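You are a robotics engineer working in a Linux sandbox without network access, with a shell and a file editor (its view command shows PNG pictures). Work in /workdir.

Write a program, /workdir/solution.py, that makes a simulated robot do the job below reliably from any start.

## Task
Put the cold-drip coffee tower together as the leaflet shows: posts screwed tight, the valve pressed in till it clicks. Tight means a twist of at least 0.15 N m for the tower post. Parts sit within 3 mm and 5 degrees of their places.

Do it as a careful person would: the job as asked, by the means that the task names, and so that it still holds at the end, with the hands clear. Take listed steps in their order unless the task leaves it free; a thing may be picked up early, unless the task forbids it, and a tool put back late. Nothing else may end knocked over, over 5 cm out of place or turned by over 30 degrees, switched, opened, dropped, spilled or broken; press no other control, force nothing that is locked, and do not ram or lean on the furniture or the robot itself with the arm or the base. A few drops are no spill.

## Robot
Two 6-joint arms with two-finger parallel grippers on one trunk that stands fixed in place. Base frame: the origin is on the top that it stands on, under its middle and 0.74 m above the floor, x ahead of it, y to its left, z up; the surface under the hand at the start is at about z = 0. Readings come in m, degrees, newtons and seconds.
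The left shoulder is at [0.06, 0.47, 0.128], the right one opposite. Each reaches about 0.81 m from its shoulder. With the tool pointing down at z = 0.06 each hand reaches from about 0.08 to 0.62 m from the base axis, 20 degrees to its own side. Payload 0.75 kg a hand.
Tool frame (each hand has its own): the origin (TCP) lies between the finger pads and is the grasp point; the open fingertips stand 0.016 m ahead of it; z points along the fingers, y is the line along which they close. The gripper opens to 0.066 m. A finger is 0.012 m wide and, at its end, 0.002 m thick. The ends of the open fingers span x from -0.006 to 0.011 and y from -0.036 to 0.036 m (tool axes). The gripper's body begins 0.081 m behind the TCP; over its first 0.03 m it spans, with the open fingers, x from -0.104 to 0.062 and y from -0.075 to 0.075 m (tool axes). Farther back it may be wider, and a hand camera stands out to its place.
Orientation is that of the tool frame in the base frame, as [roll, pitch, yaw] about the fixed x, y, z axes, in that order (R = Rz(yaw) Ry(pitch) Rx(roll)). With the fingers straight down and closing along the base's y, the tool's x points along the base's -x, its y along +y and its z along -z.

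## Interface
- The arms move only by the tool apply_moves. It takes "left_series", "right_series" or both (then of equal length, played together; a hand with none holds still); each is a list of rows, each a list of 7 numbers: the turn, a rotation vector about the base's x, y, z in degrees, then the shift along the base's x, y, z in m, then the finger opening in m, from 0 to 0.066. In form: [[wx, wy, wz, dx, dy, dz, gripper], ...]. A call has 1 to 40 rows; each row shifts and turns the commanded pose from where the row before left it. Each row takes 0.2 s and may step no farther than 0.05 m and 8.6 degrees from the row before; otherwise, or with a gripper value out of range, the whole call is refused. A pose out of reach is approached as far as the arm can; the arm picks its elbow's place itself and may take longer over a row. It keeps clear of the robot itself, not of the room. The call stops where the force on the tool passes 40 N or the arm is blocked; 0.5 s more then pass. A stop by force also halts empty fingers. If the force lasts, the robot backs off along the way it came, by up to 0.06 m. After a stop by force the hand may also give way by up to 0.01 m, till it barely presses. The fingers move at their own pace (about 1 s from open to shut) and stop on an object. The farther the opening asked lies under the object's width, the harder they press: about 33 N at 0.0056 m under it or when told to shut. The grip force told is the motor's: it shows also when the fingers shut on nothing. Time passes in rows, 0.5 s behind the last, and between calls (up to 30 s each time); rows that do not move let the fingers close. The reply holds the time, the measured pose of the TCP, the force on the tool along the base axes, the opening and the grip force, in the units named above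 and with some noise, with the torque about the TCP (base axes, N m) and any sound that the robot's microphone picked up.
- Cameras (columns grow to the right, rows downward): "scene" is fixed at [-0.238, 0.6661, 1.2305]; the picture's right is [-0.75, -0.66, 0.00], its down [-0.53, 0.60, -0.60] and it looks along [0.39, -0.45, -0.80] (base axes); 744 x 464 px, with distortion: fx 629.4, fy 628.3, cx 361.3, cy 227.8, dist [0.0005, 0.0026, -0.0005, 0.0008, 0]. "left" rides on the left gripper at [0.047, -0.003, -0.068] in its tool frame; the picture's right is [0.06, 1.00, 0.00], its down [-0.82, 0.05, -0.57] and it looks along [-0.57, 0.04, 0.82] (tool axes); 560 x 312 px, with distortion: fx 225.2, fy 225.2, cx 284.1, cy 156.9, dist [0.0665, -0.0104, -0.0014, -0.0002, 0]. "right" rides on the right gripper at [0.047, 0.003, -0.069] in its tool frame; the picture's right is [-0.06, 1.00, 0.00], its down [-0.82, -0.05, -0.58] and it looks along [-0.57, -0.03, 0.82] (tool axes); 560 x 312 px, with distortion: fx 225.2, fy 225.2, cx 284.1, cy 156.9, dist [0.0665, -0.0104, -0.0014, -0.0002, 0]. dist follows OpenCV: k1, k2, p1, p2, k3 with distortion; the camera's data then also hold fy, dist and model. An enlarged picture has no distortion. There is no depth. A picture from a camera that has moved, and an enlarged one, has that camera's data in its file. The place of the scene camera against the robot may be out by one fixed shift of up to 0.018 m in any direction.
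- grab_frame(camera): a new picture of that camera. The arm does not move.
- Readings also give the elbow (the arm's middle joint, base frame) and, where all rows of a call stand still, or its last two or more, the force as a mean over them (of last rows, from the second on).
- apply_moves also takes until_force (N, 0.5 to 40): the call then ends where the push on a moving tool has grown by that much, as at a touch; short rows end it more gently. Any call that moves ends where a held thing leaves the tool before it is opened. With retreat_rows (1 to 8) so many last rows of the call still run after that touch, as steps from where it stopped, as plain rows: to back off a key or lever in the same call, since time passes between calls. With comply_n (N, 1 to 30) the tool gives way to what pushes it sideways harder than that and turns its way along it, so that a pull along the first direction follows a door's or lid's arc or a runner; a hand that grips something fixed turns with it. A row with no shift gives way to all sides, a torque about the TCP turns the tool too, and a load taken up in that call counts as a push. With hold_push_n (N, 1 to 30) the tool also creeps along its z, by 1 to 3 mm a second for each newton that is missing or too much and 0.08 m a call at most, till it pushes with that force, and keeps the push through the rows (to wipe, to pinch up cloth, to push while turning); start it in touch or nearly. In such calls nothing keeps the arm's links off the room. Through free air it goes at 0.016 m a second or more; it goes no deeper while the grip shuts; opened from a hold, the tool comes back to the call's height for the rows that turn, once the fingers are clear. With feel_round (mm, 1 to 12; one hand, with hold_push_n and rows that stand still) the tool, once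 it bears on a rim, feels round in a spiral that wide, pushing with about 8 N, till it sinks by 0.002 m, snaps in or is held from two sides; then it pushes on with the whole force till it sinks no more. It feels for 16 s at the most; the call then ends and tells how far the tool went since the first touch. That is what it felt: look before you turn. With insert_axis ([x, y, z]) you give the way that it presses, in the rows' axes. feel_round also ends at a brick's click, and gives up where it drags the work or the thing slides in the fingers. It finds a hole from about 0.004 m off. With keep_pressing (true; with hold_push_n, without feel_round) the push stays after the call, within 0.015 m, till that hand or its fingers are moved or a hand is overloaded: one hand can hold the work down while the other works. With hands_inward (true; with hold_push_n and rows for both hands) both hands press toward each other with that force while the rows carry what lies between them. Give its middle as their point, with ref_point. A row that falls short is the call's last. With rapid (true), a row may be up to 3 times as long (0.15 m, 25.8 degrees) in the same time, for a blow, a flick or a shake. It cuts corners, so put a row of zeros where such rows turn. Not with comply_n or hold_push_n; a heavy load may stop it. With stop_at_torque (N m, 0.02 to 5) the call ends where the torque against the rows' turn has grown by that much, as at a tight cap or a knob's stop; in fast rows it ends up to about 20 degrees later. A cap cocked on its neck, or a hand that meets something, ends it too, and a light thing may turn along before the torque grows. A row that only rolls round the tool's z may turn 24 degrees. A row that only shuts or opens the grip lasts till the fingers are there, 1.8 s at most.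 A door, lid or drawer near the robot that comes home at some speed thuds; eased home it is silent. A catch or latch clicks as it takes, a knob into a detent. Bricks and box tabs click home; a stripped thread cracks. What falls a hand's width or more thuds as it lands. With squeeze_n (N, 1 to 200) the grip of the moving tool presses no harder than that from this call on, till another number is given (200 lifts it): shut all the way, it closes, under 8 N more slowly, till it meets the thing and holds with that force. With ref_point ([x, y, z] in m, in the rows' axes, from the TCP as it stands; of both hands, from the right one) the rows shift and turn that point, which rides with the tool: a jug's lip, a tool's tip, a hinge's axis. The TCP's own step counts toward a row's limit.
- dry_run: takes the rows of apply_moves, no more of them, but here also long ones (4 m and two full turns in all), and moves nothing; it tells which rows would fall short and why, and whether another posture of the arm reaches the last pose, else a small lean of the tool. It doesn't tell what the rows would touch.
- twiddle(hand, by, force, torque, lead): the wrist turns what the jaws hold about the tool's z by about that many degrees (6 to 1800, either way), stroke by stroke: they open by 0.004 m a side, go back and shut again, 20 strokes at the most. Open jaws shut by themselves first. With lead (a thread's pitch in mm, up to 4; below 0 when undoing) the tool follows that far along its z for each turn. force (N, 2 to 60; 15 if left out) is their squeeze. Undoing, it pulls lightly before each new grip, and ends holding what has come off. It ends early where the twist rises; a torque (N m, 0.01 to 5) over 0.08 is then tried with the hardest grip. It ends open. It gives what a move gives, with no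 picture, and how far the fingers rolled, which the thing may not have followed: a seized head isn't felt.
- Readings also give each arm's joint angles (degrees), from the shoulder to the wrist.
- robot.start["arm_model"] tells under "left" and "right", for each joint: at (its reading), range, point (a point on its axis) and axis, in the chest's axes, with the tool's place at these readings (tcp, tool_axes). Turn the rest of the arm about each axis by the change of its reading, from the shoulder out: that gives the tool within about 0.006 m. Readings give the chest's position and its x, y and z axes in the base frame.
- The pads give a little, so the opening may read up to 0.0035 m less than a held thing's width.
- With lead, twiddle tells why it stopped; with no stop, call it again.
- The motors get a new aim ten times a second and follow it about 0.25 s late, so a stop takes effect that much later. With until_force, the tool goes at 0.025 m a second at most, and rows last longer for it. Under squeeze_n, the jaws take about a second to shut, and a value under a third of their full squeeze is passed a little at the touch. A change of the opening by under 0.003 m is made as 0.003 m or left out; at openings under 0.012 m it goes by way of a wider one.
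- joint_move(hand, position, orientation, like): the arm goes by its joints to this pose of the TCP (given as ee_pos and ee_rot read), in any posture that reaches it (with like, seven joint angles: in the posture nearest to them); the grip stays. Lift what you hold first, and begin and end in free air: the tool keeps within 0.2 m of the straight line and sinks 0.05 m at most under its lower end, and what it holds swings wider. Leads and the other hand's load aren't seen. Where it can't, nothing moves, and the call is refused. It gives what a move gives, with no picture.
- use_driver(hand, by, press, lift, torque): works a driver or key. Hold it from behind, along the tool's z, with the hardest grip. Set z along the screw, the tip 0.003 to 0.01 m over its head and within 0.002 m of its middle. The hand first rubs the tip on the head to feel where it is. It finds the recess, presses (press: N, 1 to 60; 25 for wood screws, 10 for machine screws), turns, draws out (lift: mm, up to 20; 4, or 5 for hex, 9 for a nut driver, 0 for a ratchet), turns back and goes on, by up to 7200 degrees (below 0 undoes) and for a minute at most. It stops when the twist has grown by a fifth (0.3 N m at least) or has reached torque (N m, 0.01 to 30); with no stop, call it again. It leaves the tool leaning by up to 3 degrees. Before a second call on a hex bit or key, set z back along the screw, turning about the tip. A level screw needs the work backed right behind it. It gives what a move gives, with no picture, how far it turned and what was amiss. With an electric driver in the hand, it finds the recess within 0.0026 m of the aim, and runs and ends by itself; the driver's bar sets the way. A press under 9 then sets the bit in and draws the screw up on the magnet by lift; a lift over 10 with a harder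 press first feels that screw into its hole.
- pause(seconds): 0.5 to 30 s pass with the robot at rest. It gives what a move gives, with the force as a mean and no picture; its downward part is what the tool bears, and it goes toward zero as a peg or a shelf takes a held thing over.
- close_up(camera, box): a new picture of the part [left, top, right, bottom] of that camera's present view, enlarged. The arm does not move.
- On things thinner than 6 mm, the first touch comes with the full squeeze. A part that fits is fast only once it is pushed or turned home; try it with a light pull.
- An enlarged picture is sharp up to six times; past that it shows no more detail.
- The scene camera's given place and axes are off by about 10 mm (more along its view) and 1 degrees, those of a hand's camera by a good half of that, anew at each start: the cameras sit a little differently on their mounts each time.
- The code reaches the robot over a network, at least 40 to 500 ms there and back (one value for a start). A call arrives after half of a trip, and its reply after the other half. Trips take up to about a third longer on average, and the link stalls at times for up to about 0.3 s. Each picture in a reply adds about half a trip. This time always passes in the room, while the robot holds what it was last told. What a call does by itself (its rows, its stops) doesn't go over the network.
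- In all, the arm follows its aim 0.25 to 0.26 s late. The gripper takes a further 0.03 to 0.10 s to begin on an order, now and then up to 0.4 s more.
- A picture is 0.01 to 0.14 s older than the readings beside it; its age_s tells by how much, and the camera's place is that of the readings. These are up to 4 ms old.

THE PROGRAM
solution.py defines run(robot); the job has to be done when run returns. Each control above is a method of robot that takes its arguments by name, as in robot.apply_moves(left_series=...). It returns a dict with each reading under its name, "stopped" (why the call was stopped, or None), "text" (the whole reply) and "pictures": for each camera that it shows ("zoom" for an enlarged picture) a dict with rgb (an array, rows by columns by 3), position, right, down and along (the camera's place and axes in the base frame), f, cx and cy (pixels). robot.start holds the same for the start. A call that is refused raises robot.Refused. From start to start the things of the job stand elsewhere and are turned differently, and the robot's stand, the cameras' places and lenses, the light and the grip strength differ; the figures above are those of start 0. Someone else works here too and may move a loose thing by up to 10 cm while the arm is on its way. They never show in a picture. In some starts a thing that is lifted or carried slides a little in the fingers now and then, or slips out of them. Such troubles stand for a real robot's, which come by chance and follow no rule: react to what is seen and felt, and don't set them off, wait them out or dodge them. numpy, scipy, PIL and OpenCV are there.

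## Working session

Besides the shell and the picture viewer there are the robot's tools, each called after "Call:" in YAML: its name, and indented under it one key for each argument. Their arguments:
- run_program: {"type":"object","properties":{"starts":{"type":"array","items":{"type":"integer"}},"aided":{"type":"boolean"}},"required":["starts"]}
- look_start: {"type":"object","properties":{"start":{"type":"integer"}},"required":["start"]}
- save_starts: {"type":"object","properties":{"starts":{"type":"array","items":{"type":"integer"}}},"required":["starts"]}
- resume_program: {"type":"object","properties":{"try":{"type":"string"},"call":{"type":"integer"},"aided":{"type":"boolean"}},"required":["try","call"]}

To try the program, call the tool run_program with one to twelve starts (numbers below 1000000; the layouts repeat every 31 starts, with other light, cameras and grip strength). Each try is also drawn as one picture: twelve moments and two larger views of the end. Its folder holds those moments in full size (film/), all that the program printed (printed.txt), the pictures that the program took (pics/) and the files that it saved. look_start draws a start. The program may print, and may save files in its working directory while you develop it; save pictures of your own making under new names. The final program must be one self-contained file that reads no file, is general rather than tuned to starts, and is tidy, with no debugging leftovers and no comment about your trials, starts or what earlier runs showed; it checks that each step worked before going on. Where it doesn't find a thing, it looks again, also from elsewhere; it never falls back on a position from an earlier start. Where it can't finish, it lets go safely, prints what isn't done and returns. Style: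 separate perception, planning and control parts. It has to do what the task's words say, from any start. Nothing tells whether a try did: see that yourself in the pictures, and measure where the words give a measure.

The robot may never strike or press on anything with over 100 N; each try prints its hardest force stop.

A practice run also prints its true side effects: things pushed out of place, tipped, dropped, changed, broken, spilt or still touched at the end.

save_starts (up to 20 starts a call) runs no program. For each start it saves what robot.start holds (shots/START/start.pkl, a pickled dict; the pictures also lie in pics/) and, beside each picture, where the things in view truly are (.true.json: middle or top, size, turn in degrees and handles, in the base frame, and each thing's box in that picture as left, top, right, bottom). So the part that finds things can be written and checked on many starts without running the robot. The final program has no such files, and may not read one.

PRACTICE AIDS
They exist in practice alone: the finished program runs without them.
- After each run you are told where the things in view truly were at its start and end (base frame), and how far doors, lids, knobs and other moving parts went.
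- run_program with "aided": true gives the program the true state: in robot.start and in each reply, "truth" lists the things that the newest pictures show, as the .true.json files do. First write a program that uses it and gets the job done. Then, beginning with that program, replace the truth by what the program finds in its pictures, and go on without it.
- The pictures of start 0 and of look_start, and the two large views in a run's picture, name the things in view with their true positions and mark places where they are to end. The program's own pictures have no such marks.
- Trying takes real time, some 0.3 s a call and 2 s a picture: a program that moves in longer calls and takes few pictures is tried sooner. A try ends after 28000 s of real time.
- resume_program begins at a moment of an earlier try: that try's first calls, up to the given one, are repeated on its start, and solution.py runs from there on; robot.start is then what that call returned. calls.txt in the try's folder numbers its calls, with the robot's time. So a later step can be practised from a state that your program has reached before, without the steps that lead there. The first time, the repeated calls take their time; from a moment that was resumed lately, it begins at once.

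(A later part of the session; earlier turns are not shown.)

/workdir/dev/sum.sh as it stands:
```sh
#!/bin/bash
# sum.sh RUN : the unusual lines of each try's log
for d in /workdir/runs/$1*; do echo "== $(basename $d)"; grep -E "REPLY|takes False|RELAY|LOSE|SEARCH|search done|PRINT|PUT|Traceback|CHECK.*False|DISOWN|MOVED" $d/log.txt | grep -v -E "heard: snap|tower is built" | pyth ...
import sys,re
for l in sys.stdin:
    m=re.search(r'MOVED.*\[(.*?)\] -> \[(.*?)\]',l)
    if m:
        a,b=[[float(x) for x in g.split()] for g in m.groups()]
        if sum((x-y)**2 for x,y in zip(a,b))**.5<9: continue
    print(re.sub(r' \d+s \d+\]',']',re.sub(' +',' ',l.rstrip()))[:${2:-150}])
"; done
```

Call:
run_program:
  starts: [5,6,7,8,9,10,11,12]
  aided: true

```text
start 5: the program ran to its end; ended at 950 s after 609 calls; force stops 0; side effects: none; picture: runs/024_start5/film.png
truly, at the start (base frame, m): coffee tower base middle [0.19, -0.032, 0.073], turned 98.0 degrees; coffee carafe middle [0.458, 0.058, 0.036], turned 143.0 degrees; carafe funnel middle [0.381, 0.182, 0.01], turned -166.0 degrees; dark tower shelf middle [0.119, 0.232, 0.006], turned 141.0 degrees; pale tower shelf middle [0.448, 0.348, 0.018], turned -108.0 degrees; grounds cup middle [0.464, -0.051, 0.037], turned 62.0 degrees; filter stone middle [0.533, -0.421, 0.022], turned 89.0 degrees; sprinkler dish middle [0.318, -0.183, 0.01], turned 5.0 degrees; water flask middle [0.523, -0.16, 0.042], turned -28.0 degrees; flask lid middle [0.18, -0.29, 0.014], turned -94.0 degrees; tower post middle [0.325, -0.079, 0.05], turned -66.0 degrees; tower post middle [0.218, -0.168, 0.05], turned -104.0 degrees; tower post middle [0.363, -0.317, 0.05], turned -116.0 degrees; drip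 valve middle [0.404, -0.191, 0.015], turned -100.0 degrees; leaflet middle [0.655, 0.327, 0.133], turned -90.0 degrees
truly, at the end (base frame, m): coffee tower base middle [0.187, -0.033, 0.073], turned 99.0 degrees; coffee carafe middle [0.201, -0.032, 0.06], turned 35.0 degrees; carafe funnel middle [0.201, -0.033, 0.099], turned -157.0 degrees; dark tower shelf middle [0.175, -0.034, 0.13], turned 99.0 degrees; pale tower shelf middle [0.175, -0.035, 0.228], turned 99.0 degrees; grounds cup middle [0.199, -0.031, 0.155], turned -176.0 degrees; filter stone middle [0.2, -0.031, 0.161], turned 150.0 degrees; sprinkler dish middle [0.2, -0.032, 0.195], turned 44.0 degrees; water flask middle [0.523, -0.16, 0.042], turned -28.0 degrees; flask lid middle [0.18, -0.29, 0.014], turned -94.0 degrees; tower post middle [0.19, 0.04, 0.186], turned 69.0 degrees; tower post middle [0.139, -0.04, 0.186], turned -29.0 degrees; drip valve middle [0.404, -0.191, 0.015], turned -100.0 degrees
[575] valve: no hand can bring the valve to its place
[581] valve: no hand can bring the valve to its place
[585] valve: no hand can bring the valve to its place
[589] valve: no hand can bring the valve to its place
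[593] valve: no hand can bring the valve to its place
[597] valve: no hand can bring the valve to its place
[601] valve: no hand can bring the valve to its place
[605] valve: no hand can bring the valve to its place
[609] valve: no hand can bring the valve to its place
[609] Stopped: the valve could not be put in its place.
[609] Not done: valve, flask, lid.
[609] real 887s, in calls 743s, calls 609, cwd /workdir/runs/024_start5

start 6: the program ran to its end; ended at 1548 s after 896 calls; force stops 0; side effects: none; picture: runs/024_start6/film.png
truly, at the start (base frame, m): coffee tower base middle [0.329, 0.038, 0.073], turned -91.0 degrees; coffee carafe middle [0.465, 0.171, 0.036], turned -22.0 degrees; carafe funnel middle [0.443, 0.281, 0.01], turned -81.0 degrees; dark tower shelf middle [0.249, 0.239, 0.006], turned -171.0 degrees; pale tower shelf middle [0.435, 0.48, 0.014], turned -116.0 degrees; grounds cup middle [0.533, 0.023, 0.037], turned -176.0 degrees; filter stone middle [0.17, -0.016, 0.022], turned 86.0 degrees; sprinkler dish middle [0.574, -0.206, 0.01], turned 10.0 degrees; water flask middle [0.383, -0.15, 0.04], turned -139.0 degrees; flask lid middle [0.539, -0.312, 0.014], turned -139.0 degrees; tower post middle [0.282, -0.149, 0.05], turned -117.0 degrees; tower post middle [0.274, -0.223, 0.05], turned -115.0 degrees; drip valve middle [0.438, -0.413, 0.02], turned 27.0 degrees
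truly, at the end (base frame, m): coffee tower base middle [0.334, 0.042, 0.073], turned -88.0 degrees; coffee carafe middle [0.32, 0.042, 0.06], turned 151.0 degrees; carafe funnel middle [0.321, 0.041, 0.099], turned -127.0 degrees; dark tower shelf middle [0.346, 0.043, 0.13], turned -88.0 degrees; pale tower shelf middle [0.345, 0.041, 0.228], turned -88.0 degrees; grounds cup middle [0.321, 0.042, 0.155], turned -111.0 degrees; filter stone middle [0.321, 0.043, 0.161], turned -143.0 degrees; sprinkler dish middle [0.321, 0.043, 0.195], turned -21.0 degrees; water flask middle [0.321, 0.041, 0.279], turned -57.0 degrees; flask lid middle [0.321, 0.042, 0.326], turned 162.0 degrees; tower post middle [0.323, -0.031, 0.186], turned -33.0 degrees; tower post middle [0.318, 0.113, 0.186], turned -98.0 degrees; tower post middle [0.383, 0.043, 0.186], turned 16.0 degrees; drip valve middle [0.32, 0.04, 0.23], turned -37.0 degrees
[41] carafe: the carafe is not where it was
[62] carafe: stopped in row 6 (left hand): the held thing left the tool; the commanded pose is now the measured one
[89] carafe: the fingers met something on the way to the carafe
[205] post: a pose was out of reach
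[472] post: the right arm can't go straight on
[655] filter stone: the filter stone can't be made out in the hand
[896] The tower is built.
[896] real 1318s, in calls 1197s, calls 896, cwd /workdir/runs/024_start6

start 7: the program ran to its end; ended at 1101 s after 742 calls; force stops 0; side effects: none; picture: runs/024_start7/film.png
truly, at the start (base frame, m): coffee tower base middle [0.164, 0.115, 0.073], turned 95.0 degrees; coffee carafe middle [0.325, 0.089, 0.036], turned 48.0 degrees; carafe funnel middle [0.429, 0.218, 0.01], turned -42.0 degrees; dark tower shelf middle [0.208, 0.338, 0.018], turned 93.0 degrees; pale tower shelf middle [0.384, 0.428, 0.018], turned -73.0 degrees; grounds cup middle [0.079, -0.072, 0.037], turned -70.0 degrees; filter stone middle [0.314, -0.094, 0.022], turned 169.0 degrees; sprinkler dish middle [0.266, -0.247, 0.01], turned -81.0 degrees; water flask middle [0.456, -0.023, 0.04], turned -24.0 degrees; flask lid middle [0.491, -0.335, 0.014], turned 94.0 degrees; tower post middle [0.24, -0.141, 0.05], turned -55.0 degrees; tower post middle [0.154, -0.183, 0.05], turned -58.0 degrees; tower post middle [0.303, -0.318, 0.05], turned -125.0 degrees; drip valve middle [0.23, -0.04, 0.02], turned -16.0 degrees; leaflet middle [0.606, 0.336, 0.133], turned -90.0 degrees
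truly, at the end (base frame, m): coffee tower base middle [0.16, 0.117, 0.073], turned 94.0 degrees; coffee carafe middle [0.174, 0.118, 0.06], turned -88.0 degrees; carafe funnel middle [0.174, 0.118, 0.099], turned -158.0 degrees; dark tower shelf middle [0.149, 0.116, 0.13], turned 94.0 degrees; pale tower shelf middle [0.148, 0.116, 0.228], turned 94.0 degrees; grounds cup middle [0.174, 0.118, 0.155], turned -27.0 degrees; filter stone middle [0.175, 0.117, 0.161], turned -103.0 degrees; sprinkler dish middle [0.175, 0.119, 0.195], turned 19.0 degrees; water flask middle [0.173, 0.118, 0.279], turned 16.0 degrees; flask lid middle [0.173, 0.118, 0.326], turned 36.0 degrees; tower post middle [0.112, 0.114, 0.186], turned 57.0 degrees; tower post middle [0.169, 0.19, 0.186], turned 28.0 degrees; tower post middle [0.179, 0.046, 0.186], turned -111.0 degrees; drip valve middle [0.173, 0.118, 0.23], turned -22.0 degrees
[592] valve: the valve can't be set down as it is held
[598] valve: the valve can't be set down as it is held
[742] The tower is built.
[742] real 1002s, in calls 883s, calls 742, cwd /workdir/runs/024_start7

start 8: the program ran to its end; ended at 1276 s after 667 calls; force stops 0; side effects: none; picture: runs/024_start8/film.png
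truly, at the start (base frame, m): coffee tower base middle [0.316, -0.045, 0.073], turned -101.0 degrees; coffee carafe middle [0.306, 0.176, 0.036], turned -122.0 degrees; carafe funnel middle [0.149, 0.001, 0.01], turned -101.0 degrees; dark tower shelf middle [0.246, 0.425, 0.013], turned 27.0 degrees; pale tower shelf middle [0.42, 0.34, 0.018], turned -90.0 degrees; grounds cup middle [0.063, -0.092, 0.037], turned -111.0 degrees; filter stone middle [0.669, -0.129, 0.022], turned -121.0 degrees; sprinkler dish middle [0.343, -0.445, 0.01], turned -98.0 degrees; water flask middle [0.524, -0.032, 0.04], turned 2.0 degrees; flask lid middle [0.475, -0.481, 0.014], turned 56.0 degrees; tower post middle [0.151, -0.091, 0.05], turned -65.0 degrees; tower post middle [0.201, -0.133, 0.05], turned -65.0 degrees; tower post middle [0.215, -0.347, 0.05], turned -67.0 degrees; drip valve middle [0.587, -0.354, 0.02], turned -96.0 degrees; leaflet middle [0.605, 0.247, 0.133], turned -88.0 degrees
truly, at the end (base frame, m): coffee tower base middle [0.317, -0.045, 0.073], turned -102.0 degrees; coffee carafe middle [0.304, -0.043, 0.06], turned -86.0 degrees; carafe funnel middle [0.305, -0.043, 0.099], turned 151.0 degrees; dark tower shelf middle [0.329, -0.049, 0.13], turned -102.0 degrees; pale tower shelf middle [0.329, -0.048, 0.228], turned -102.0 degrees; grounds cup middle [0.304, -0.043, 0.155], turned 96.0 degrees; filter stone middle [0.305, -0.043, 0.161], turned -172.0 degrees; sprinkler dish middle [0.303, -0.043, 0.195], turned -165.0 degrees; water flask middle [0.304, -0.042, 0.279], turned 47.0 degrees; flask lid middle [0.302, -0.042, 0.326], turned 136.0 degrees; tower post middle [0.318, 0.028, 0.186], turned 8.0 degrees; tower post middle [0.364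, -0.055, 0.186], turned 35.0 degrees; tower post middle [0.289, -0.113, 0.186], turned -127.0 degrees; drip valve middle [0.304, -0.042, 0.23], turned -144.0 degrees; leaflet middle [0.605, 0.247, 0.133], turned -88.0 degrees
[655] lid: stopped in row 24 (right hand): the held thing left the tool; the commanded pose is now the measured one
[667] The tower is built.
[667] real 1111s, in calls 992s, calls 667, cwd /workdir/runs/024_start8

start 9: the program ran to its end; ended at 1399 s after 851 calls; force stops 0; side effects: none; picture: runs/024_start9/film.png
truly, at the start (base frame, m): coffee tower base middle [0.186, -0.007, 0.073], turned 152.0 degrees; coffee carafe middle [0.448, -0.072, 0.036], turned 153.0 degrees; carafe funnel middle [0.425, 0.135, 0.01], turned 123.0 degrees; dark tower shelf middle [0.137, 0.284, 0.011], turned 174.0 degrees; pale tower shelf middle [0.407, 0.374, 0.012], turned -103.0 degrees; grounds cup middle [0.489, -0.39, 0.037], turned 137.0 degrees; filter stone middle [0.23, -0.492, 0.022], turned 72.0 degrees; sprinkler dish middle [0.287, -0.356, 0.01], turned 108.0 degrees; water flask middle [0.481, -0.289, 0.04], turned 180.0 degrees; flask lid middle [0.261, -0.252, 0.014], turned -103.0 degrees; tower post middle [0.149, -0.164, 0.05], turned -83.0 degrees; tower post middle [0.118, -0.242, 0.05], turned -84.0 degrees; tower post middle [0.105, -0.299, 0.05], turned -118.0 degrees; drip valve middle [0.009, -0.195, 0.02], turned -171.0 degrees; leaflet middle [0.598, 0.242, 0.133], turned -88.0 degrees
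truly, at the end (base frame, m): coffee tower base middle [0.186, -0.009, 0.073], turned 151.0 degrees; coffee carafe middle [0.193, 0.003, 0.06], turned 91.0 degrees; carafe funnel middle [0.193, 0.003, 0.099], turned -45.0 degrees; dark tower shelf middle [0.18, -0.019, 0.13], turned 151.0 degrees; pale tower shelf middle [0.18, -0.019, 0.228], turned 151.0 degrees; grounds cup middle [0.192, 0.005, 0.155], turned 65.0 degrees; filter stone middle [0.193, 0.005, 0.161], turned -27.0 degrees; sprinkler dish middle [0.193, 0.004, 0.195], turned -29.0 degrees; water flask middle [0.192, 0.004, 0.279], turned 15.0 degrees; flask lid middle [0.192, 0.004, 0.326], turned 125.0 degrees; tower post middle [0.13, 0.037, 0.186], turned 65.0 degrees; tower post middle [0.256, -0.032, 0.186], turned -165.0 degrees; tower post middle [0.163, -0.052, 0.186], turned 32.0 degrees; drip valve middle [0.192, 0.003, 0.23], turned 157.0 degrees; leaflet middle [0.598, 0.242, 0.133], turned -88.0 degrees
[530] filter stone: the filter stone can't be made out in the hand
[553] filter stone: the filter stone can't be made out in the hand
[851] The tower is built.
[851] real 1266s, in calls 1123s, calls 851, cwd /workdir/runs/024_start9

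start 10: the program ran to its end; ended at 1253 s after 812 calls; force stops 0; side effects: none; picture: runs/024_start10/film.png
truly, at the start (base frame, m): coffee tower base middle [0.218, 0.029, 0.073], turned -82.0 degrees; coffee carafe middle [0.438, 0.162, 0.036], turned 8.0 degrees; carafe funnel middle [0.326, 0.208, 0.01], turned -45.0 degrees; dark tower shelf middle [0.175, 0.266, 0.006], turned 127.0 degrees; pale tower shelf middle [0.288, 0.486, 0.014], turned 54.0 degrees; grounds cup middle [0.365, -0.064, 0.037], turned 57.0 degrees; filter stone middle [0.459, -0.406, 0.022], turned -130.0 degrees; sprinkler dish middle [0.145, -0.2, 0.01], turned 26.0 degrees; water flask middle [0.55, 0.054, 0.04], turned -86.0 degrees; flask lid middle [0.291, -0.313, 0.014], turned 176.0 degrees; tower post middle [0.365, -0.192, 0.05], turned -61.0 degrees; tower post middle [0.336, -0.137, 0.05], turned -61.0 degrees; tower post middle [0.272, -0.23, 0.05], turned -76.0 degrees; drip valve middle [0.66, -0.241, 0.02], turned -122.0 degrees; leaflet middle [0.654, 0.34, 0.133], turned -90.0 degrees
truly, at the end (base frame, m): coffee tower base middle [0.222, 0.031, 0.073], turned -80.0 degrees; coffee carafe middle [0.208, 0.028, 0.06], turned 59.0 degrees; carafe funnel middle [0.209, 0.027, 0.099], turned 10.0 degrees; dark tower shelf middle [0.233, 0.032, 0.13], turned -80.0 degrees; pale tower shelf middle [0.234, 0.034, 0.228], turned -80.0 degrees; grounds cup middle [0.21, 0.028, 0.155], turned -159.0 degrees; filter stone middle [0.21, 0.028, 0.161], turned 96.0 degrees; sprinkler dish middle [0.209, 0.029, 0.195], turned 99.0 degrees; water flask middle [0.209, 0.029, 0.279], turned -85.0 degrees; flask lid middle [0.21, 0.029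, 0.326], turned 118.0 degrees; tower post middle [0.269, 0.039, 0.186], turned 65.0 degrees; tower post middle [0.196, 0.1, 0.186], turned -145.0 degrees; tower post middle [0.22, -0.042, 0.186], turned -110.0 degrees; drip valve middle [0.209, 0.029, 0.23], turned -125.0 degrees; leaflet middle [0.654, 0.34, 0.133], turned -90.0 degrees
[463] filter stone: the filter stone can't be set down as it is held
[469] filter stone: the filter stone can't be set down as it is held
[507] filter stone: the filter stone can't be set down as it is held
[513] filter stone: the filter stone can't be set down as it is held
[569] filter stone: the filter stone can't be made out in the hand
[639] pale shelf: the pale shelf is not where it was
[812] The tower is built.
[812] real 1149s, in calls 1019s, calls 812, cwd /workdir/runs/024_start10

start 11: the program ran to its end; ended at 1548 s after 799 calls; force stops 0; side effects: none; picture: runs/024_start11/film.png
truly, at the start (base frame, m): coffee tower base middle [0.154, 0.021, 0.073], turned -82.0 degrees; coffee carafe middle [0.313, 0.228, 0.036], turned 163.0 degrees; carafe funnel middle [0.307, 0.081, 0.01], turned -157.0 degrees; dark tower shelf middle [0.033, 0.228, 0.006], turned -19.0 degrees; pale tower shelf middle [0.338, 0.449, 0.017], turned -119.0 degrees; grounds cup middle [0.123, -0.186, 0.037], turned -121.0 degrees; filter stone middle [0.415, 0.046, 0.022], turned -108.0 degrees; sprinkler dish middle [0.281, -0.25, 0.01], turned -76.0 degrees; water flask middle [0.343, -0.119, 0.042], turned -144.0 degrees; flask lid middle [0.439, -0.344, 0.014], turned 152.0 degrees; tower post middle [0.226, -0.142, 0.05], turned -119.0 degrees; tower post middle [0.277, -0.178, 0.05], turned -92.0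 degrees; tower post middle [0.215, -0.204, 0.05], turned -86.0 degrees; drip valve middle [0.487, -0.199, 0.02], turned -82.0 degrees; leaflet middle [0.592, 0.331, 0.133], turned -90.0 degrees
truly, at the end (base frame, m): coffee tower base middle [0.156, 0.023, 0.073], turned -82.0 degrees; coffee carafe middle [0.142, 0.022, 0.06], turned -57.0 degrees; carafe funnel middle [0.142, 0.02, 0.099], turned -132.0 degrees; dark tower shelf middle [0.167, 0.025, 0.13], turned -82.0 degrees; pale tower shelf middle [0.167, 0.025, 0.228], turned -82.0 degrees; grounds cup middle [0.143, 0.023, 0.155], turned -70.0 degrees; filter stone middle [0.142, 0.023, 0.161], turned 18.0 degrees; sprinkler dish middle [0.143, 0.022, 0.195], turned 149.0 degrees; water flask middle [0.334, -0.079, 0.042], turned -116.0 degrees; flask lid middle [0.439, -0.344, 0.014], turned 152.0 degrees; tower post middle [0.132, 0.092, 0.186], turned 171.0 degrees; tower post middle [0.153, -0.05, 0.186], turned -135.0 degrees; tower post middle [0.204, 0.03, 0.186], turned 0.0 degrees; drip valve middle [0.142, 0.022, 0.23], turned 155.0 degrees
[41] carafe: the carafe is not where it was
[669] flask: the fingers missed the flask
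[685] flask: there is no room to take the flask this way
[706] flask: the fingers missed the flask
[728] flask: the fingers missed the flask
[748] flask: the fingers missed the flask
[769] flask: the fingers missed the flask
[786] flask: there is no room to take the flask this way
[793] flask: no hand can bring the flask to its place
[798] flask: no hand can bring the flask to its place
[798] Stopped: the flask could not be put in its place.
[799] Not done: flask, lid.
[799] real 1343s, in calls 1197s, calls 799, cwd /workdir/runs/024_start11

start 12: the program ran to its end; ended at 1038 s after 521 calls; force stops 0; side effects: none; picture: runs/024_start12/film.png
truly, at the start (base frame, m): coffee tower base middle [0.418, 0.032, 0.073], turned 162.0 degrees; coffee carafe middle [0.23, 0.071, 0.036], turned -2.0 degrees; carafe funnel middle [0.228, -0.06, 0.01], turned -86.0 degrees; dark tower shelf middle [0.21, 0.323, 0.015], turned 150.0 degrees; pale tower shelf middle [0.475, 0.336, 0.017], turned 79.0 degrees; grounds cup middle [0.33, -0.486, 0.037], turned -17.0 degrees; filter stone middle [0.144, -0.355, 0.022], turned -152.0 degrees; sprinkler dish middle [0.361, -0.351, 0.01], turned 99.0 degrees; water flask middle [0.329, -0.131, 0.04], turned 53.0 degrees; flask lid middle [0.574, -0.408, 0.014], turned 69.0 degrees; tower post middle [0.187, -0.185, 0.05], turned -75.0 degrees; tower post middle [0.284, -0.231, 0.05], turned -121.0 degrees; tower post middle [0.163, -0.242, 0.05], turned -102.0 degrees; drip valve middle [0.516, -0.233, 0.02], turned 34.0 degrees; leaflet middle [0.654, 0.29, 0.133], turned -90.0 degrees
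truly, at the end (base frame, m): coffee tower base middle [0.433, 0.041, 0.073], turned 154.0 degrees; coffee carafe middle [0.439, 0.052, 0.06], turned -160.0 degrees; carafe funnel middle [0.439, 0.052, 0.099], turned -40.0 degrees; dark tower shelf middle [0.427, 0.032, 0.13], turned 154.0 degrees; pale tower shelf middle [0.475, 0.336, 0.017], turned 79.0 degrees; grounds cup middle [0.33, -0.486, 0.037], turned -17.0 degrees; filter stone middle [0.144, -0.355, 0.022], turned -152.0 degrees; sprinkler dish middle [0.361, -0.351, 0.01], turned 99.0 degrees; water flask middle [0.329, -0.131, 0.04], turned 53.0 degrees; flask lid middle [0.574, -0.408, 0.014], turned 69.0 degrees; tower post middle [0.503, 0.022, 0.186], turned -54.0 degrees; tower post middle [0.326, -0.003, 0.026], turned 159.0 degrees; tower post middle [0.374, 0.085, 0.186], turned 10.0 degrees; drip valve middle [0.516, -0.233, 0.02], turned 34.0 degrees
[350] post: the post has not stayed in its place
[361] post: the post is not where it was
[487] post: there is no room to take the post this way
[493] post: no hand can bring the post to its place
[497] post: no hand can bring the post to its place
[501] post: no hand can bring the post to its place
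[505] post: no hand can bring the post to its place
[509] post: no hand can bring the post to its place
[513] post: no hand can bring the post to its place
[517] post: no hand can bring the post to its place
[521] post: no hand can bring the post to its place
[521] Stopped: the post could not be put in its place.
[521] Not done: post, cup, filter stone, sprinkler dish, pale shelf, valve, flask, lid.
[521] real 945s, in calls 777s, calls 521, cwd /workdir/runs/024_start12
```

```bash
cd /workdir && dev/sum.sh 024 130 | grep -v "no hand can" ; python3 dev/tturn.py 024
```

```text
== 024_start10
[463] PRINT filter stone: the filter stone can't be set down as it is held
[469] PRINT filter stone: the filter stone can't be set down as it is held
[475] PUT DOWN [ 410. -380.]
[507] PRINT filter stone: the filter stone can't be set down as it is held
[513] PRINT filter stone: the filter stone can't be set down as it is held
[519] PUT DOWN [ 410. -380.]
[569] PRINT filter stone: the filter stone can't be made out in the hand
[636] MOVED pale tower shelf [288. 486. 14.] -> [323. 549. 6.] tilt 0 yaw 55.0
[639] LOSE pale shelf
[639] PRINT pale shelf: the pale shelf is not where it was
[645] SEARCH ['pale shelf']
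[648] search done; missing []
[812] PRINT real 1149s, in calls 1019s, calls 812, cwd /workdir/runs/024_start10
== 024_start11
[31] MOVED book [-418. 712. 177.] -> [-416. 746. 194.] tilt 0 yaw 90.0
[32] MOVED book [-416. 746. 194.] -> [-418. 712. 177.] tilt 0 yaw 90.0
[32] MOVED book [-418. 712. 177.] -> [-416. 746. 194.] tilt 0 yaw 90.0
[33] DISOWN sprinkler dish
[33] LOSE sprinkler dish
[39] MOVED coffee carafe [313. 228. 36.] -> [390. 215. 36.] tilt 0 yaw 161.0
[41] LOSE carafe
[41] PRINT carafe: the carafe is not where it was
[47] SEARCH ['carafe']
[50] search done; missing []
[666] MOVED water flask [ 343. -119. 42.] -> [ 338. -105. 42.] tilt 26 yaw -143.0
[667] MOVED water flask [ 338. -105. 42.] -> [334. -79. 42.] tilt 26 yaw -116.0
[669] PRINT flask: the fingers missed the flask
[685] PRINT flask: there is no room to take the flask this way
[706] PRINT flask: the fingers missed the flask
[728] PRINT flask: the fingers missed the flask
[748] PRINT flask: the fingers missed the flask
[769] PRINT flask: the fingers missed the flask
[786] PRINT flask: there is no room to take the flask this way
[798] PRINT Stopped: the flask could not be put in its place.
[799] PRINT Not done: flask, lid.
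[799] PRINT real 1343s, in calls 1197s, calls 799, cwd /workdir/runs/024_start11
== 024_start12
[340] MOVED tower post [334. 11. 35.] -> [327. -2. 26.] tilt 118 yaw 158.0
[342] takes False [ -4.8 -9.3 -15.7] [-0.8 -0.9 -0. ] drop 0
[345] takes False [ 22.3 -35.4 -29.2] [-25. -16.8 -0. ] drop 0
[347] takes False [ 14.9 -32.1 -25.6] [-23. -20.1 -0. ] drop 0
[350] takes False [ 12. -24.4 -50.4] [-13.2 -8.9 -0. ] drop 0
[350] CHECK post False [ 12. -24.4 -50.4] [-13.2 -8.9 -0. ]
[350] PRINT post: the post has not stayed in its place
[361] LOSE post
[361] PRINT post: the post is not where it was
[368] takes False [ -5.3 -40.5 -31.5] [-13.9 -13.7 -0. ] drop 0
[370] takes False [ -1.9 1.3 -88.7] [-3.5 -3.2 -0. ] drop 0
[372] takes False [-11.1 -22.8 -67.3] [-21.1 2.1 -0. ] drop 0
[375] LOSE post
[375] CHECK post False [0. 0. 0.] [0. 0. 0.]
[375] SEARCH ['post']
[379] search done; missing []
[487] PRINT post: there is no room to take the post this way
[521] PRINT Stopped: the post could not be put in its place.
[521] PRINT Not done: post, cup, filter stone, sprinkler dish, pale shelf, valve, flask, lid.
[521] PRINT real 945s, in calls 777s, calls 521, cwd /workdir/runs/024_start12
== 024_start5
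[121] takes False [-0.9 0.1 25.1] [-1.8 -1.8 1.1] drop 0.0
[609] PRINT Stopped: the valve could not be put in its place.
[609] PRINT Not done: valve, flask, lid.
[609] PRINT real 887s, in calls 743s, calls 609, cwd /workdir/runs/024_start5
== 024_start6
[33] DISOWN flask
[33] LOSE flask
[38] MOVED coffee carafe [465. 171. 36.] -> [486. 93. 36.] tilt 0 yaw -22.0
[41] LOSE carafe
[41] PRINT carafe: the carafe is not where it was
[47] SEARCH ['carafe']
[50] search done; missing []
[62] REPLY apply_moves stopped in row 6 (left hand): the held thing left the tool; the commanded pose is now the measured one ['st
[62] PRINT carafe: stopped in row 6 (left hand): the held thing left the tool; the commanded pose is now the measured one
[63] LOSE carafe
[69] SEARCH ['carafe']
[73] search done; missing []
[89] PRINT carafe: the fingers met something on the way to the carafe
[205] REPLY apply_moves None ['clock: 400.9\nleft_ee_pos: [0.128, -0.0977, 0.1937]\nleft_ee_rot: [-177.5, 8.2, 87.5]\nleft_force: 
[205] PRINT post: a pose was out of reach
[237] takes False [-1.4 1.3 4.6] [0.5 0.2 0. ] drop 0.0
[472] PRINT post: the right arm can't go straight on
[655] PRINT filter stone: the filter stone can't be made out in the hand
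[896] PRINT real 1318s, in calls 1197s, calls 896, cwd /workdir/runs/024_start6
== 024_start7
[64] MOVED leaflet [606. 336. 133.] -> [846. 340. 133.] tilt 0 yaw 90.0
[65] MOVED leaflet [846. 340. 133.] -> [606. 336. 133.] tilt 0 yaw -90.0
[65] MOVED leaflet [606. 336. 133.] -> [846. 340. 133.] tilt 0 yaw 90.0
[66] MOVED leaflet [846. 340. 133.] -> [606. 336. 133.] tilt 0 yaw -90.0
[66] MOVED leaflet [606. 336. 133.] -> [846. 340. 133.] tilt 0 yaw 90.0
[67] MOVED leaflet [846. 340. 133.] -> [606. 336. 133.] tilt 0 yaw -90.0
[67] MOVED leaflet [606. 336. 133.] -> [846. 340. 133.] tilt 0 yaw 90.0
[68] MOVED leaflet [846. 340. 133.] -> [606. 336. 133.] tilt 0 yaw -90.0
[68] MOVED leaflet [606. 336. 133.] -> [846. 340. 133.] tilt 0 yaw 90.0
[69] MOVED leaflet [846. 340. 133.] -> [606. 336. 133.] tilt 0 yaw -90.0
[69] MOVED leaflet [606. 336. 133.] -> [846. 340. 133.] tilt 0 yaw 90.0
[70] MOVED leaflet [846. 340. 133.] -> [606. 336. 133.] tilt 0 yaw -90.0
[70] MOVED leaflet [606. 336. 133.] -> [846. 340. 133.] tilt 0 yaw 90.0
[71] MOVED leaflet [846. 340. 133.] -> [606. 336. 133.] tilt 0 yaw -90.0
[71] MOVED leaflet [606. 336. 133.] -> [846. 340. 133.] tilt 0 yaw 90.0
[72] MOVED leaflet [846. 340. 133.] -> [606. 336. 133.] tilt 0 yaw -90.0
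[72] MOVED leaflet [606. 336. 133.] -> [846. 340. 133.] tilt 0 yaw 90.0
[73] MOVED leaflet [846. 340. 133.] -> [606. 336. 133.] tilt 0 yaw -90.0
[73] MOVED leaflet [606. 336. 133.] -> [846. 340. 133.] tilt 0 yaw 90.0
[74] MOVED leaflet [846. 340. 133.] -> [606. 336. 133.] tilt 0 yaw -90.0
[74] MOVED leaflet [606. 336. 133.] -> [846. 340. 133.] tilt 0 yaw 90.0
[75] MOVED leaflet [846. 340. 133.] -> [606. 336. 133.] tilt 0 yaw -90.0
[75] MOVED leaflet [606. 336. 133.] -> [846. 340. 133.] tilt 0 yaw 90.0
[95] MOVED leaflet [846. 340. 133.] -> [606. 336. 133.] tilt 0 yaw -90.0
[592] PRINT valve: the valve can't be set down as it is held
[598] PRINT valve: the valve can't be set down as it is held
[604] PUT DOWN [327.4 5.5]
[742] PRINT real 1002s, in calls 883s, calls 742, cwd /workdir/runs/024_start7
== 024_start8
[10] DISOWN rack
[10] LOSE rack
[655] REPLY apply_moves stopped in row 24 (right hand): the held thing left the tool; the commanded pose is now the measured one [
[655] PRINT lid: stopped in row 24 (right hand): the held thing left the tool; the commanded pose is now the measured one
[656] LOSE lid
[667] PRINT real 1111s, in calls 992s, calls 667, cwd /workdir/runs/024_start8
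== 024_start9
[33] DISOWN flask
[33] LOSE flask
[56] takes False [0.1 1.5 3.4] [ 0.4 -0.1 -0. ] drop 0.0
[78] MOVED leaflet [598. 242. 133.] -> [846. 240. 133.] tilt 0 yaw 90.0
[79] MOVED leaflet [846. 240. 133.] -> [598. 242. 133.] tilt 0 yaw -88.0
[79] MOVED leaflet [598. 242. 133.] -> [846. 240. 133.] tilt 0 yaw 90.0
[80] MOVED leaflet [846. 240. 133.] -> [598. 242. 133.] tilt 0 yaw -88.0
[80] MOVED leaflet [598. 242. 133.] -> [846. 240. 133.] tilt 0 yaw 90.0
[81] MOVED leaflet [846. 240. 133.] -> [598. 242. 133.] tilt 0 yaw -88.0
[81] MOVED leaflet [598. 242. 133.] -> [846. 240. 133.] tilt 0 yaw 90.0
[82] MOVED leaflet [846. 240. 133.] -> [598. 242. 133.] tilt 0 yaw -88.0
[82] MOVED leaflet [598. 242. 133.] -> [846. 240. 133.] tilt 0 yaw 90.0
[83] MOVED leaflet [846. 240. 133.] -> [598. 242. 133.] tilt 0 yaw -88.0
[83] MOVED leaflet [598. 242. 133.] -> [846. 240. 133.] tilt 0 yaw 90.0
[84] MOVED leaflet [846. 240. 133.] -> [598. 242. 133.] tilt 0 yaw -88.0
[84] MOVED leaflet [598. 242. 133.] -> [846. 240. 133.] tilt 0 yaw 90.0
[85] MOVED leaflet [846. 240. 133.] -> [598. 242. 133.] tilt 0 yaw -88.0
[85] MOVED leaflet [598. 242. 133.] -> [846. 240. 133.] tilt 0 yaw 90.0
[86] MOVED leaflet [846. 240. 133.] -> [598. 242. 133.] tilt 0 yaw -88.0
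[86] MOVED leaflet [598. 242. 133.] -> [846. 240. 133.] tilt 0 yaw 90.0
[87] MOVED leaflet [846. 240. 133.] -> [598. 242. 133.] tilt 0 yaw -88.0
[87] MOVED leaflet [598. 242. 133.] -> [846. 240. 133.] tilt 0 yaw 90.0
[88] MOVED leaflet [846. 240. 133.] -> [598. 242. 133.] tilt 0 yaw -88.0
[88] MOVED leaflet [598. 242. 133.] -> [846. 240. 133.] tilt 0 yaw 90.0
[138] MOVED leaflet [846. 240. 133.] -> [598. 242. 133.] tilt 0 yaw -88.0
[378] takes False [-1.2 0.8 5.2] [ 0.2 -0. -0. ] drop 0.0
[530] PRINT filter stone: the filter stone can't be made out in the hand
[553] PRINT filter stone: the filter stone can't be made out in the hand
[559] PUT DOWN [ 510. -180.]
[670] takes False [-0.1 -0.4 13.8] [ 0.1 -0. 0.1] drop 0.0
[776] takes False [-0.6 -0.6 9.6] [ 0.5 -0. 0. ] drop 0.0
[788] takes False [0.3 5.3 9.2] [ 5.6 0.3 -0. ] drop 0.0
[804] takes False [ 2.8 0.9 10.4] [ 0.4 -0.3 -0. ] drop 0.0
[851] PRINT real 1266s, in calls 1123s, calls 851, cwd /workdir/runs/024_start9
024_start10 lean 0: over 4/3.9 peak 0.35 | lean 0: over 4/4.0 peak 0.29 | lean 0: over 5/5.0 peak 0.32
024_start11 lean 0: over 4/4.0 peak 0.32 | lean 0: over 4/4.0 peak 0.33 | lean 0: over 5/5.0 peak 0.29
024_start12 lean 45: over 5/5.0 peak 0.20 | lean 0: over 5/5.0 peak 0.30
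024_start5 lean 0: over 5/4.7 peak 0.25 | lean 0: over 18/18.0 peak 0.31 | lean 0: over 5/5.0 peak 0.28
024_start6 lean 0: over 4/3.9 peak 0.29 | lean 0: over 4/4.0 peak 0.29 | lean 0: over 6/6.0 peak 0.33
024_start7 lean 0: over 3/3.1 peak 0.31 | lean 0: over 4/4.0 peak 0.32 | lean 0: over 4/4.0 peak 0.30
024_start8 lean 0: over 5/4.3 peak 0.31 | lean 0: over 4/3.2 peak 0.29 | lean 0: over 4/4.0 peak 0.29
024_start9 lean 0: over 20/19.2 peak 0.27 | lean 0: over 4/4.1 peak 0.31 | lean 0: over 4/4.0 peak 0.31
```

```bash
cd /workdir && grep -E "^\[(3[1-6][0-9]) " runs/024_start12/log.txt | grep -v -E "fingers" | cut -c1-200 | sed -n 8,75p
```

```text
[317 636s 566]       glide touch [-0.7 -0.8 -0.3] [-0.3  0.3  0. ] F [6.3, 3.9, -1.0] T [-0.11, 0.1, 0.03] z 79.8
[318 637s 567]       grip 0 -> 20.400000000000002 33.0
[318 637s 567]   taken, opening 0.0204
[319 639s 568]       glide  [ 0.1  0.1 -0.8] [-0.   0.2  0.1] F [0.5, -0.1, -4.5] T [0.01, -0.16, -0.03] z 119.1
[320 639s 569]    shot right f288 0.1s post:Y 0.79/0.62/1, post:? 1.00/0.20, filter:Y 0.85/1.00/2 | err[-5.1 -4.7 -0.3] tilt 1.3/1
[320 639s 569]   in hand [-0.9  0.2 -0.3] [-0.3  1.6  0.3]
[321 645s 574]       travel right [ 56.4  32.   32.2  11.6  75.  -14.1] err [3.2 2.5 1.1]
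[322 645s 575]    shot right f286 0.1s post:Y 0.79/0.62/1 | err[-4.  -4.4  0.3] tilt 1.2/2
[322 645s 575]   in hand [-0.7  0.2 -0.5] [-0.3  1.1  0.2]
[323 647s 576]       glide  [-0.1 -0.8  2. ] [ 0.1 -0.1  0.4] F [-7.0, -10.2, -7.7] T [0.08, -0.1, -0.02] z 333.5
[324 651s 579]       glide  [-3.  -1.2  1.1] [-0.  -0.1  0.3] F [5.6, 9.9, 2.6] T [-0.16, 0.04, 0.03] z 234.3
[325 651s 580]    shot right f286 0.1s post:Y 0.81/0.62/0, pale s:? 0.85/0.08 | err[-4.4 -4.6  1.1] tilt 0.2/1
[325 651s 580]   in hand [-0.5  0.2 -0.6] [-0.2  1.3  0.2]
[326 651s 582]    shot scene f2563 0.3s base:N 0.68/0.65/394, post:Y 0.90/0.87/11, dark s:N 0.25/0.70, post:Y 0.76/0.39/10, funnel:? 0.22/0.30, carafe:? 0.56/0.13, flask:Y 0.81/0.94/18 | err[-4.7 -4.1
[327 654s 583]       glide  [ 0.3 -0.8 -0.1] [ 0.2  0.1 -0.2] F [-4.6, -6.7, -2.4] T [-0.04, -0.02, -0.01] z 228.3
[328 655s 584]       glide  [ 1.8 -0.9  0.3] [-0.1 -0.1 -0.3] F [-5.1, -6.9, -4.4] T [0.12, -0.04, -0.01] z 228.6
[329 656s 585]       glide  [-0.  -0.4 -4.6] [-0.2  0.3  0.2] F [4.0, 6.5, 3.1] T [-0.15, 0.07, 0.01] z 223.8
[330 658s 586]       glide  [-0.5 -0.2  1.8] [ 0.1 -0.1  0.1] F [1.1, 0.1, -4.7] T [0.16, -0.07, -0.02] z 230.2
[331 659s 587]       glide  [0.3 0.2 2.9] [ 0.4 -0.1 -0.3] F [0.5, 0.8, 2.5] T [-0.14, 0.1, 0.06] z 231.3
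[332 660s 588]       glide touch [-0.2  0.1 -0.5] [-0.2  0.  -0.1] F [-1.8, -2.9, -1.2] T [0.13, -0.06, 0.0] z 227.8
[333 661s 589]       glide touch [-0.2 -0.6 -0.8] [-0.2  0.1 -0.1] F [6.3, 9.6, 1.7] T [-0.19, 0.03, -0.01] z 224.5
[334 662s 590]       glide touch [-0.1 -0.2  1.4] [-0.   0.1  0. ] F [5.9, 8.7, 2.1] T [-0.16, 0.09, 0.01] z 223.7
[335 664s 591]       glide touch [-0.3 -0.2  1.7] [0. 0. 0.] F [5.2, 8.3, 2.5] T [-0.16, 0.07, 0.02] z 221.0
[336 665s 592]       glide touch [-0.2  0.3 -0.2] [ 0.1  0.  -0.1] F [2.7, 2.3, 8.9] T [-0.28, 0.04, 0.01] z 216.1
[336 665s 592]   lowered to -4.2
[337 665s 593]    shot right f286 0.1s post:Y 0.75/0.62/0, pale s:? 0.89/0.09 | err[-4.4 -4.1  0.7] tilt 1.3/0
[337 665s 593]   in hand [-0.7  0.3 -0.3] [-0.5  2.1  0.4]
[337 665s 593]    takes True [-1.  -0.9 -4.2] [-1.1  0.7 -0. ] drop 0.0
[338 668s 597]       swing -30 twist -0.049 base [(0.434, 0.041, 154.0)] F [-3.1, -8.5, -3.3] off [-1.5  0.2 69. ]
[339 670s 598]       grip 28.0 -> 28.299999999999997 0.2
[340 672s 600] MOVED tower post [334.  11.  35.] -> [327.  -2.  26.] tilt 118 yaw 158.0
[340 672s 600]       glide  [-1.3  0.4 -0.6] [0.1 0.2 0.2] F [-5.0, -9.6, -4.1] T [0.08, -0.11, 0.0] z 264.2
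[341 672s 601]    shot right f476 0.1s post:? 0.30/0.49, pale s:Y 0.94/1.00/3 | err[-141.    39.8    2.5] tilt 0.0/0
[342 672s 602]    shot scene f3688 0.4s post:N 0.44/0.81, base:? 0.23/0.32, dark s:N 0.76/0.77/377, post:Y 0.71/0.48/13, funnel:? 0.17/0.29, carafe:? 0.40/0.13, flask:? 0.81/0.42/52 | err[-141.2   39.
[342 672s 603]    takes False [ -4.8  -9.3 -15.7] [-0.8 -0.9 -0. ] drop 0
[343 679s 605]       travel right [-15. -52. 150.   0.  45.   0.] err [ 1.5 -0.   3.2]
[344 684s 608]       travel left [-53.6   2.7  73.7   0.7  83.   -1.3] err [-1.9  3.2  0. ]
[345 684s 609]    shot left f733 0.3s base:? 0.18/0.19, dark s:? 0.18/0.53, post:? 0.64/0.17, post:N 0.27/0.90, funnel:? 0.01/0.21, carafe:? 0.19/0.11, flask:Y 0.91/0.45/12 |
[345 684s 610]    takes False [ 22.3 -35.4 -29.2] [-25.  -16.8  -0. ] drop 0
[346 690s 613]       travel left [ -67.2   -1.6   83.7   17.    68.5 -115.6] err [-1.4  0.1  2.6]
[347 690s 614]    shot left f1152 0.2s base:? 0.40/0.04, dark s:? 0.21/0.26, post:N 0.15/1.00 |
[347 690s 616]    takes False [ 14.9 -32.1 -25.6] [-23.  -20.1  -0. ] drop 0
[348 698s 620]       travel left [ 30. -52. 150.   0.  45.   0.] err [1.3 1.3 2.4]
[349 704s 622]       travel right [ 69.1  21.   51.9 -19.7  82.3 -41.4] err [ 1.3 -1.3 -5.5]
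[350 704s 623]    shot right f977 0.2s pale s:? 0.90/0.15, post:N 0.20/0.91 |
[350 704s 626]    takes False [ 12.  -24.4 -50.4] [-13.2  -8.9  -0. ] drop 0
[350 704s 626]   CHECK post False [ 12.  -24.4 -50.4] [-13.2  -8.9  -0. ]
[350 704s 626] PRINT post: the post has not stayed in its place
[350 704s 626] STATE recover
[351 710s 629]       glide  [-0.5  0.9  1.6] [ 0.2 -0.1  0.3] F [-4.0, -9.0, -7.6] T [0.07, -0.06, 0.0] z 342.5
[352 715s 631]       travel right [-15. -52. 150.   0.  45.   0.] err [-0.1 -0.1  3.3]
[356 715s 636]    shot scene f1382 1.1s base:N 0.78/0.67/108, dark s:N 0.93/0.88/116, pale s:Y 0.96/1.00/0, post:Y 0.91/1.00/4, post:Y 0.96/1.00/1, post:Y 0.66/0.66/14, filter:Y 0.93/1.00/2, valve:Y 0
[357 715s 638]    shot scene f2563 0.2s base:Y 0.60/0.67/9, dark s:Y 0.84/0.87/3, post:Y 0.75/0.39/9, post:Y 0.67/0.86/13, funnel:? 0.92/0.23, carafe:? 0.90/0.15, flask:Y 0.81/0.94/3 | err[-4.4 -4.   
[357 715s 639]   errand 2.8 right 40 direct
[357 715s 639]   errand 0.1 left -10 direct
[357 715s 639]   take left post 74 (0, 0) lean -10 yaw 345
[358 722s 640]       grip 36.0 -> 36.4 0.0
[359 727s 643]       travel left [-56.5  32.7  36.2   3.9 105.5   7.8] err [-0.2 -0.3 -0.7]
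[360 727s 643]    shot left f749 0.2s post:N 0.45/0.81, base:? 0.86/0.13, dark s:Y 0.83/0.31/19, carafe:? 0.96/0.05, flask:? 0.92/0.04 | err[ 36.7  46.7 111.6] tilt 13.9/118
[361 727s 645]    shot scene f3684 0.2s base:? 0.95/0.12, dark s:Y 0.74/0.41/28, post:? 0.48/0.14, funnel:? 0.91/0.23, carafe:? 0.95/0.06, flask:Y 0.77/0.51/42 | err[ 36.7  46.7 111.6] tilt 13.9/118
[361 727s 645] LOSE post
[361 727s 645] PRINT post: the post is not where it was
[361 727s 645] STATE recover
[362 729s 645]       glide  [-0.4 -0.1 -0.5] [-0.   0.1 -0. ] F [-6.5, 10.4, -6.8] T [-0.15, -0.09, -0.02] z 263.7
[363 734s 647]       travel left [ 30. -52. 150.   0.  45.   0.] err [ 0.4 -0.5  0.4]
[367 734s 652]    shot scene f1375 0.9s base:Y 0.84/0.64/1, dark s:Y 0.94/0.89/10, pale s:Y 0.97/1.00/1, post:Y 0.89/0.98/2, post:Y 0.95/1.00/1, filter:Y 0.92/1.00/7, valve:Y 0.93/1.00/1, funnel:? 0.8
[368 734s 653]    shot scene f3731 0.3s post:N 0.13/1.00, base:Y 0.75/0.37/11, dark s:Y 0.74/0.79/3, post:Y 0.85/0.31/9, funnel:? 0.89/0.23, carafe:? 0.90/0.15 | err[-132.4   60.1    2.4] tilt 0.1/0
[368 734s 654]    takes False [ -5.3 -40.5 -31.5] [-13.9 -13.7  -0. ] drop 0
```

```bash
cd /workdir && grep -E "^\[(2[0-9][0-9]|30[0-9]) " runs/024_start12/log.txt | grep -E "shot|screw|CHECK|swing|STATE" | cut -c1-210 | awk 'NR<14 || /shot|CHECK|STATE|screw/ || NR%4==0' | tail -60
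```

```text
[200 393s 357]    shot left f231 0.0s post:Y 0.86/1.00/0 | err[-2.7 -4.   0.8] tilt 0.2/0
[205 405s 366]       swing -110 twist 0.077 base [(0.419, 0.033, 162.0)] F [-12.1, 9.1, 0.0] off [ 0.7  1.4 46.4]
[206 406s 368]       swing -5 twist 0.170 base [(0.419, 0.033, 162.0)] F [-9.5, 4.4, 0.5] off [ 0.8  1.3 46.9]
[208 413s 372]       swing 115 twist -0.010 base [(0.419, 0.033, 162.0)] F [-6.0, 10.8, -3.4] off [-3.2  1.4 44.6]
[209 413s 372]    shot left f231 0.0s post:Y 0.85/0.94/1 | err[-3.7 -4.1  0.4] tilt 0.1/0
[216 426s 383]       swing -110 twist 0.021 base [(0.419, 0.033, 162.0)] F [-8.8, 3.8, 0.3] off [ 0.6  0.4 50.7]
[217 428s 385]       swing -5 twist 0.214 base [(0.419, 0.033, 162.0)] F [-8.8, 4.6, 0.1] off [ 0.6 -0.1 51. ]
[219 435s 389]       swing 115 twist 0.034 base [(0.419, 0.033, 162.0)] F [-6.5, 11.8, -4.0] off [-3.   1.1 46.1]
[220 435s 390]    shot left f231 0.0s post:Y 0.87/0.95/0 | err[-3.6 -5.   0.1] tilt 0.1/0
[223 443s 398]       swing -110 twist 0.059 base [(0.419, 0.033, 162.0)] F [-4.1, 0.8, -0.1] off [ 0.9  0.9 47.8]
[224 444s 400]       swing -5 twist 0.082 base [(0.419, 0.033, 162.0)] F [-10.8, 6.4, -0.4] off [ 0.9  0.6 48.2]
[226 451s 404]       swing 115 twist 0.054 base [(0.419, 0.033, 162.0)] F [-5.9, 10.7, -3.1] off [-3.8  0.5 44. ]
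[227 451s 404]    shot left f231 0.0s post:Y 0.80/0.95/1 | err[-3.7 -4.9  0.3] tilt 0.1/0
[235 471s 421]       swing 115 twist -0.029 base [(0.422, 0.035, 160.0)] F [-5.5, 11.4, -3.9] off [-2.7  1.7 50.5]
[236 471s 422]    shot left f231 0.0s post:Y 0.85/1.00/4 | err[-4.5 -4.5  0.1] tilt 0.1/0
[246 494s 442]       swing 115 twist 0.007 base [(0.428, 0.038, 157.0)] F [-5.8, 10.1, -2.1] off [-8.1  5.6 49.5]
[247 494s 443]    shot left f238 0.0s post:Y 0.79/0.95/9 | err[-4.5 -5.1  0.7] tilt 0.0/0
[255 514s 461]       swing 115 twist -0.044 base [(0.431, 0.04, 155.0)] F [-4.4, 8.3, -2.2] off [-3.5  5.  54.7]
[256 514s 462]    shot left f231 0.0s post:Y 0.83/0.97/5 | err[-4.7 -5.1  0.5] tilt 0.1/0
[264 533s 478]       swing 115 twist 0.033 base [(0.432, 0.04, 155.0)] F [-2.4, 3.9, 1.2] off [-3.5  3.8 47.6]
[265 533s 479]    shot left f231 0.0s post:Y 0.86/1.00/0 | err[-5.4 -3.8  0.3] tilt 0.1/0
[271 551s 495]       swing 115 twist -0.022 base [(0.432, 0.04, 154.0)] F [-1.2, 2.5, 1.3] off [-2.5  5.2 43.6]
[272 551s 495]    shot left f231 0.0s post:Y 0.86/0.95/2 | err[-4.1 -4.1  0.5] tilt 0.1/0
[277 560s 504]       swing -15 twist 0.079 base [(0.433, 0.041, 154.0)] F [1.8, -3.7, -0.3] off [ 1.  -0.5 51.2]
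[282 571s 516]       swing 75 twist -0.009 base [(0.433, 0.041, 154.0)] F [-4.4, 9.2, -2.7] off [ 3.9  3.6 53.4]
[283 571s 516]    shot left f231 0.0s post:Y 0.91/0.93/0 | err[-4.6 -4.4  0.5] tilt 0.1/0
[288 580s 526]       swing -15 twist -0.018 base [(0.433, 0.041, 154.0)] F [6.6, -10.0, 0.0] off [ 3.5 -2.2 49.2]
[292 586s 531]    shot left f231 0.0s post:Y 0.91/0.95/0 | err[-4.3 -4.3  0.7] tilt 0.1/0
[296 592s 537]       swing -15 twist 0.165 base [(0.434, 0.041, 154.0)] F [6.7, -11.3, 1.4] off [-0.2  0.1 51.3]
[301 601s 546]       swing -10 twist -0.015 base [(0.434, 0.041, 154.0)] F [5.8, -6.6, 0.6] off [ 1.5  1.5 55.5]
[304 608s 550]    shot left f410 0.1s post:Y 0.82/0.97/1, valve:Y 0.96/1.00/2, lid:Y 0.91/1.00/1 | err[-3.6 -4.4  0.8] tilt 0.5/0
[305 608s 551]    shot scene f3735 0.0s dark s:? 0.15/0.29, valve:Y 0.98/0.32/5 | err[-3.6 -4.4  0.8] tilt 0.5/0
[305 608s 551]   CHECK post True [ 0.3  0.3 -4.2] [ 0.4  0.4 -0. ]
[305 608s 551] STATE step 4 post
[309 623s 560]    shot right f477 0.1s post:Y 0.91/0.68/0, post:Y 0.91/0.88/2, filter:Y 0.84/1.00/16 | err[-4.1 -4.5  0. ] tilt 0.0/0
```

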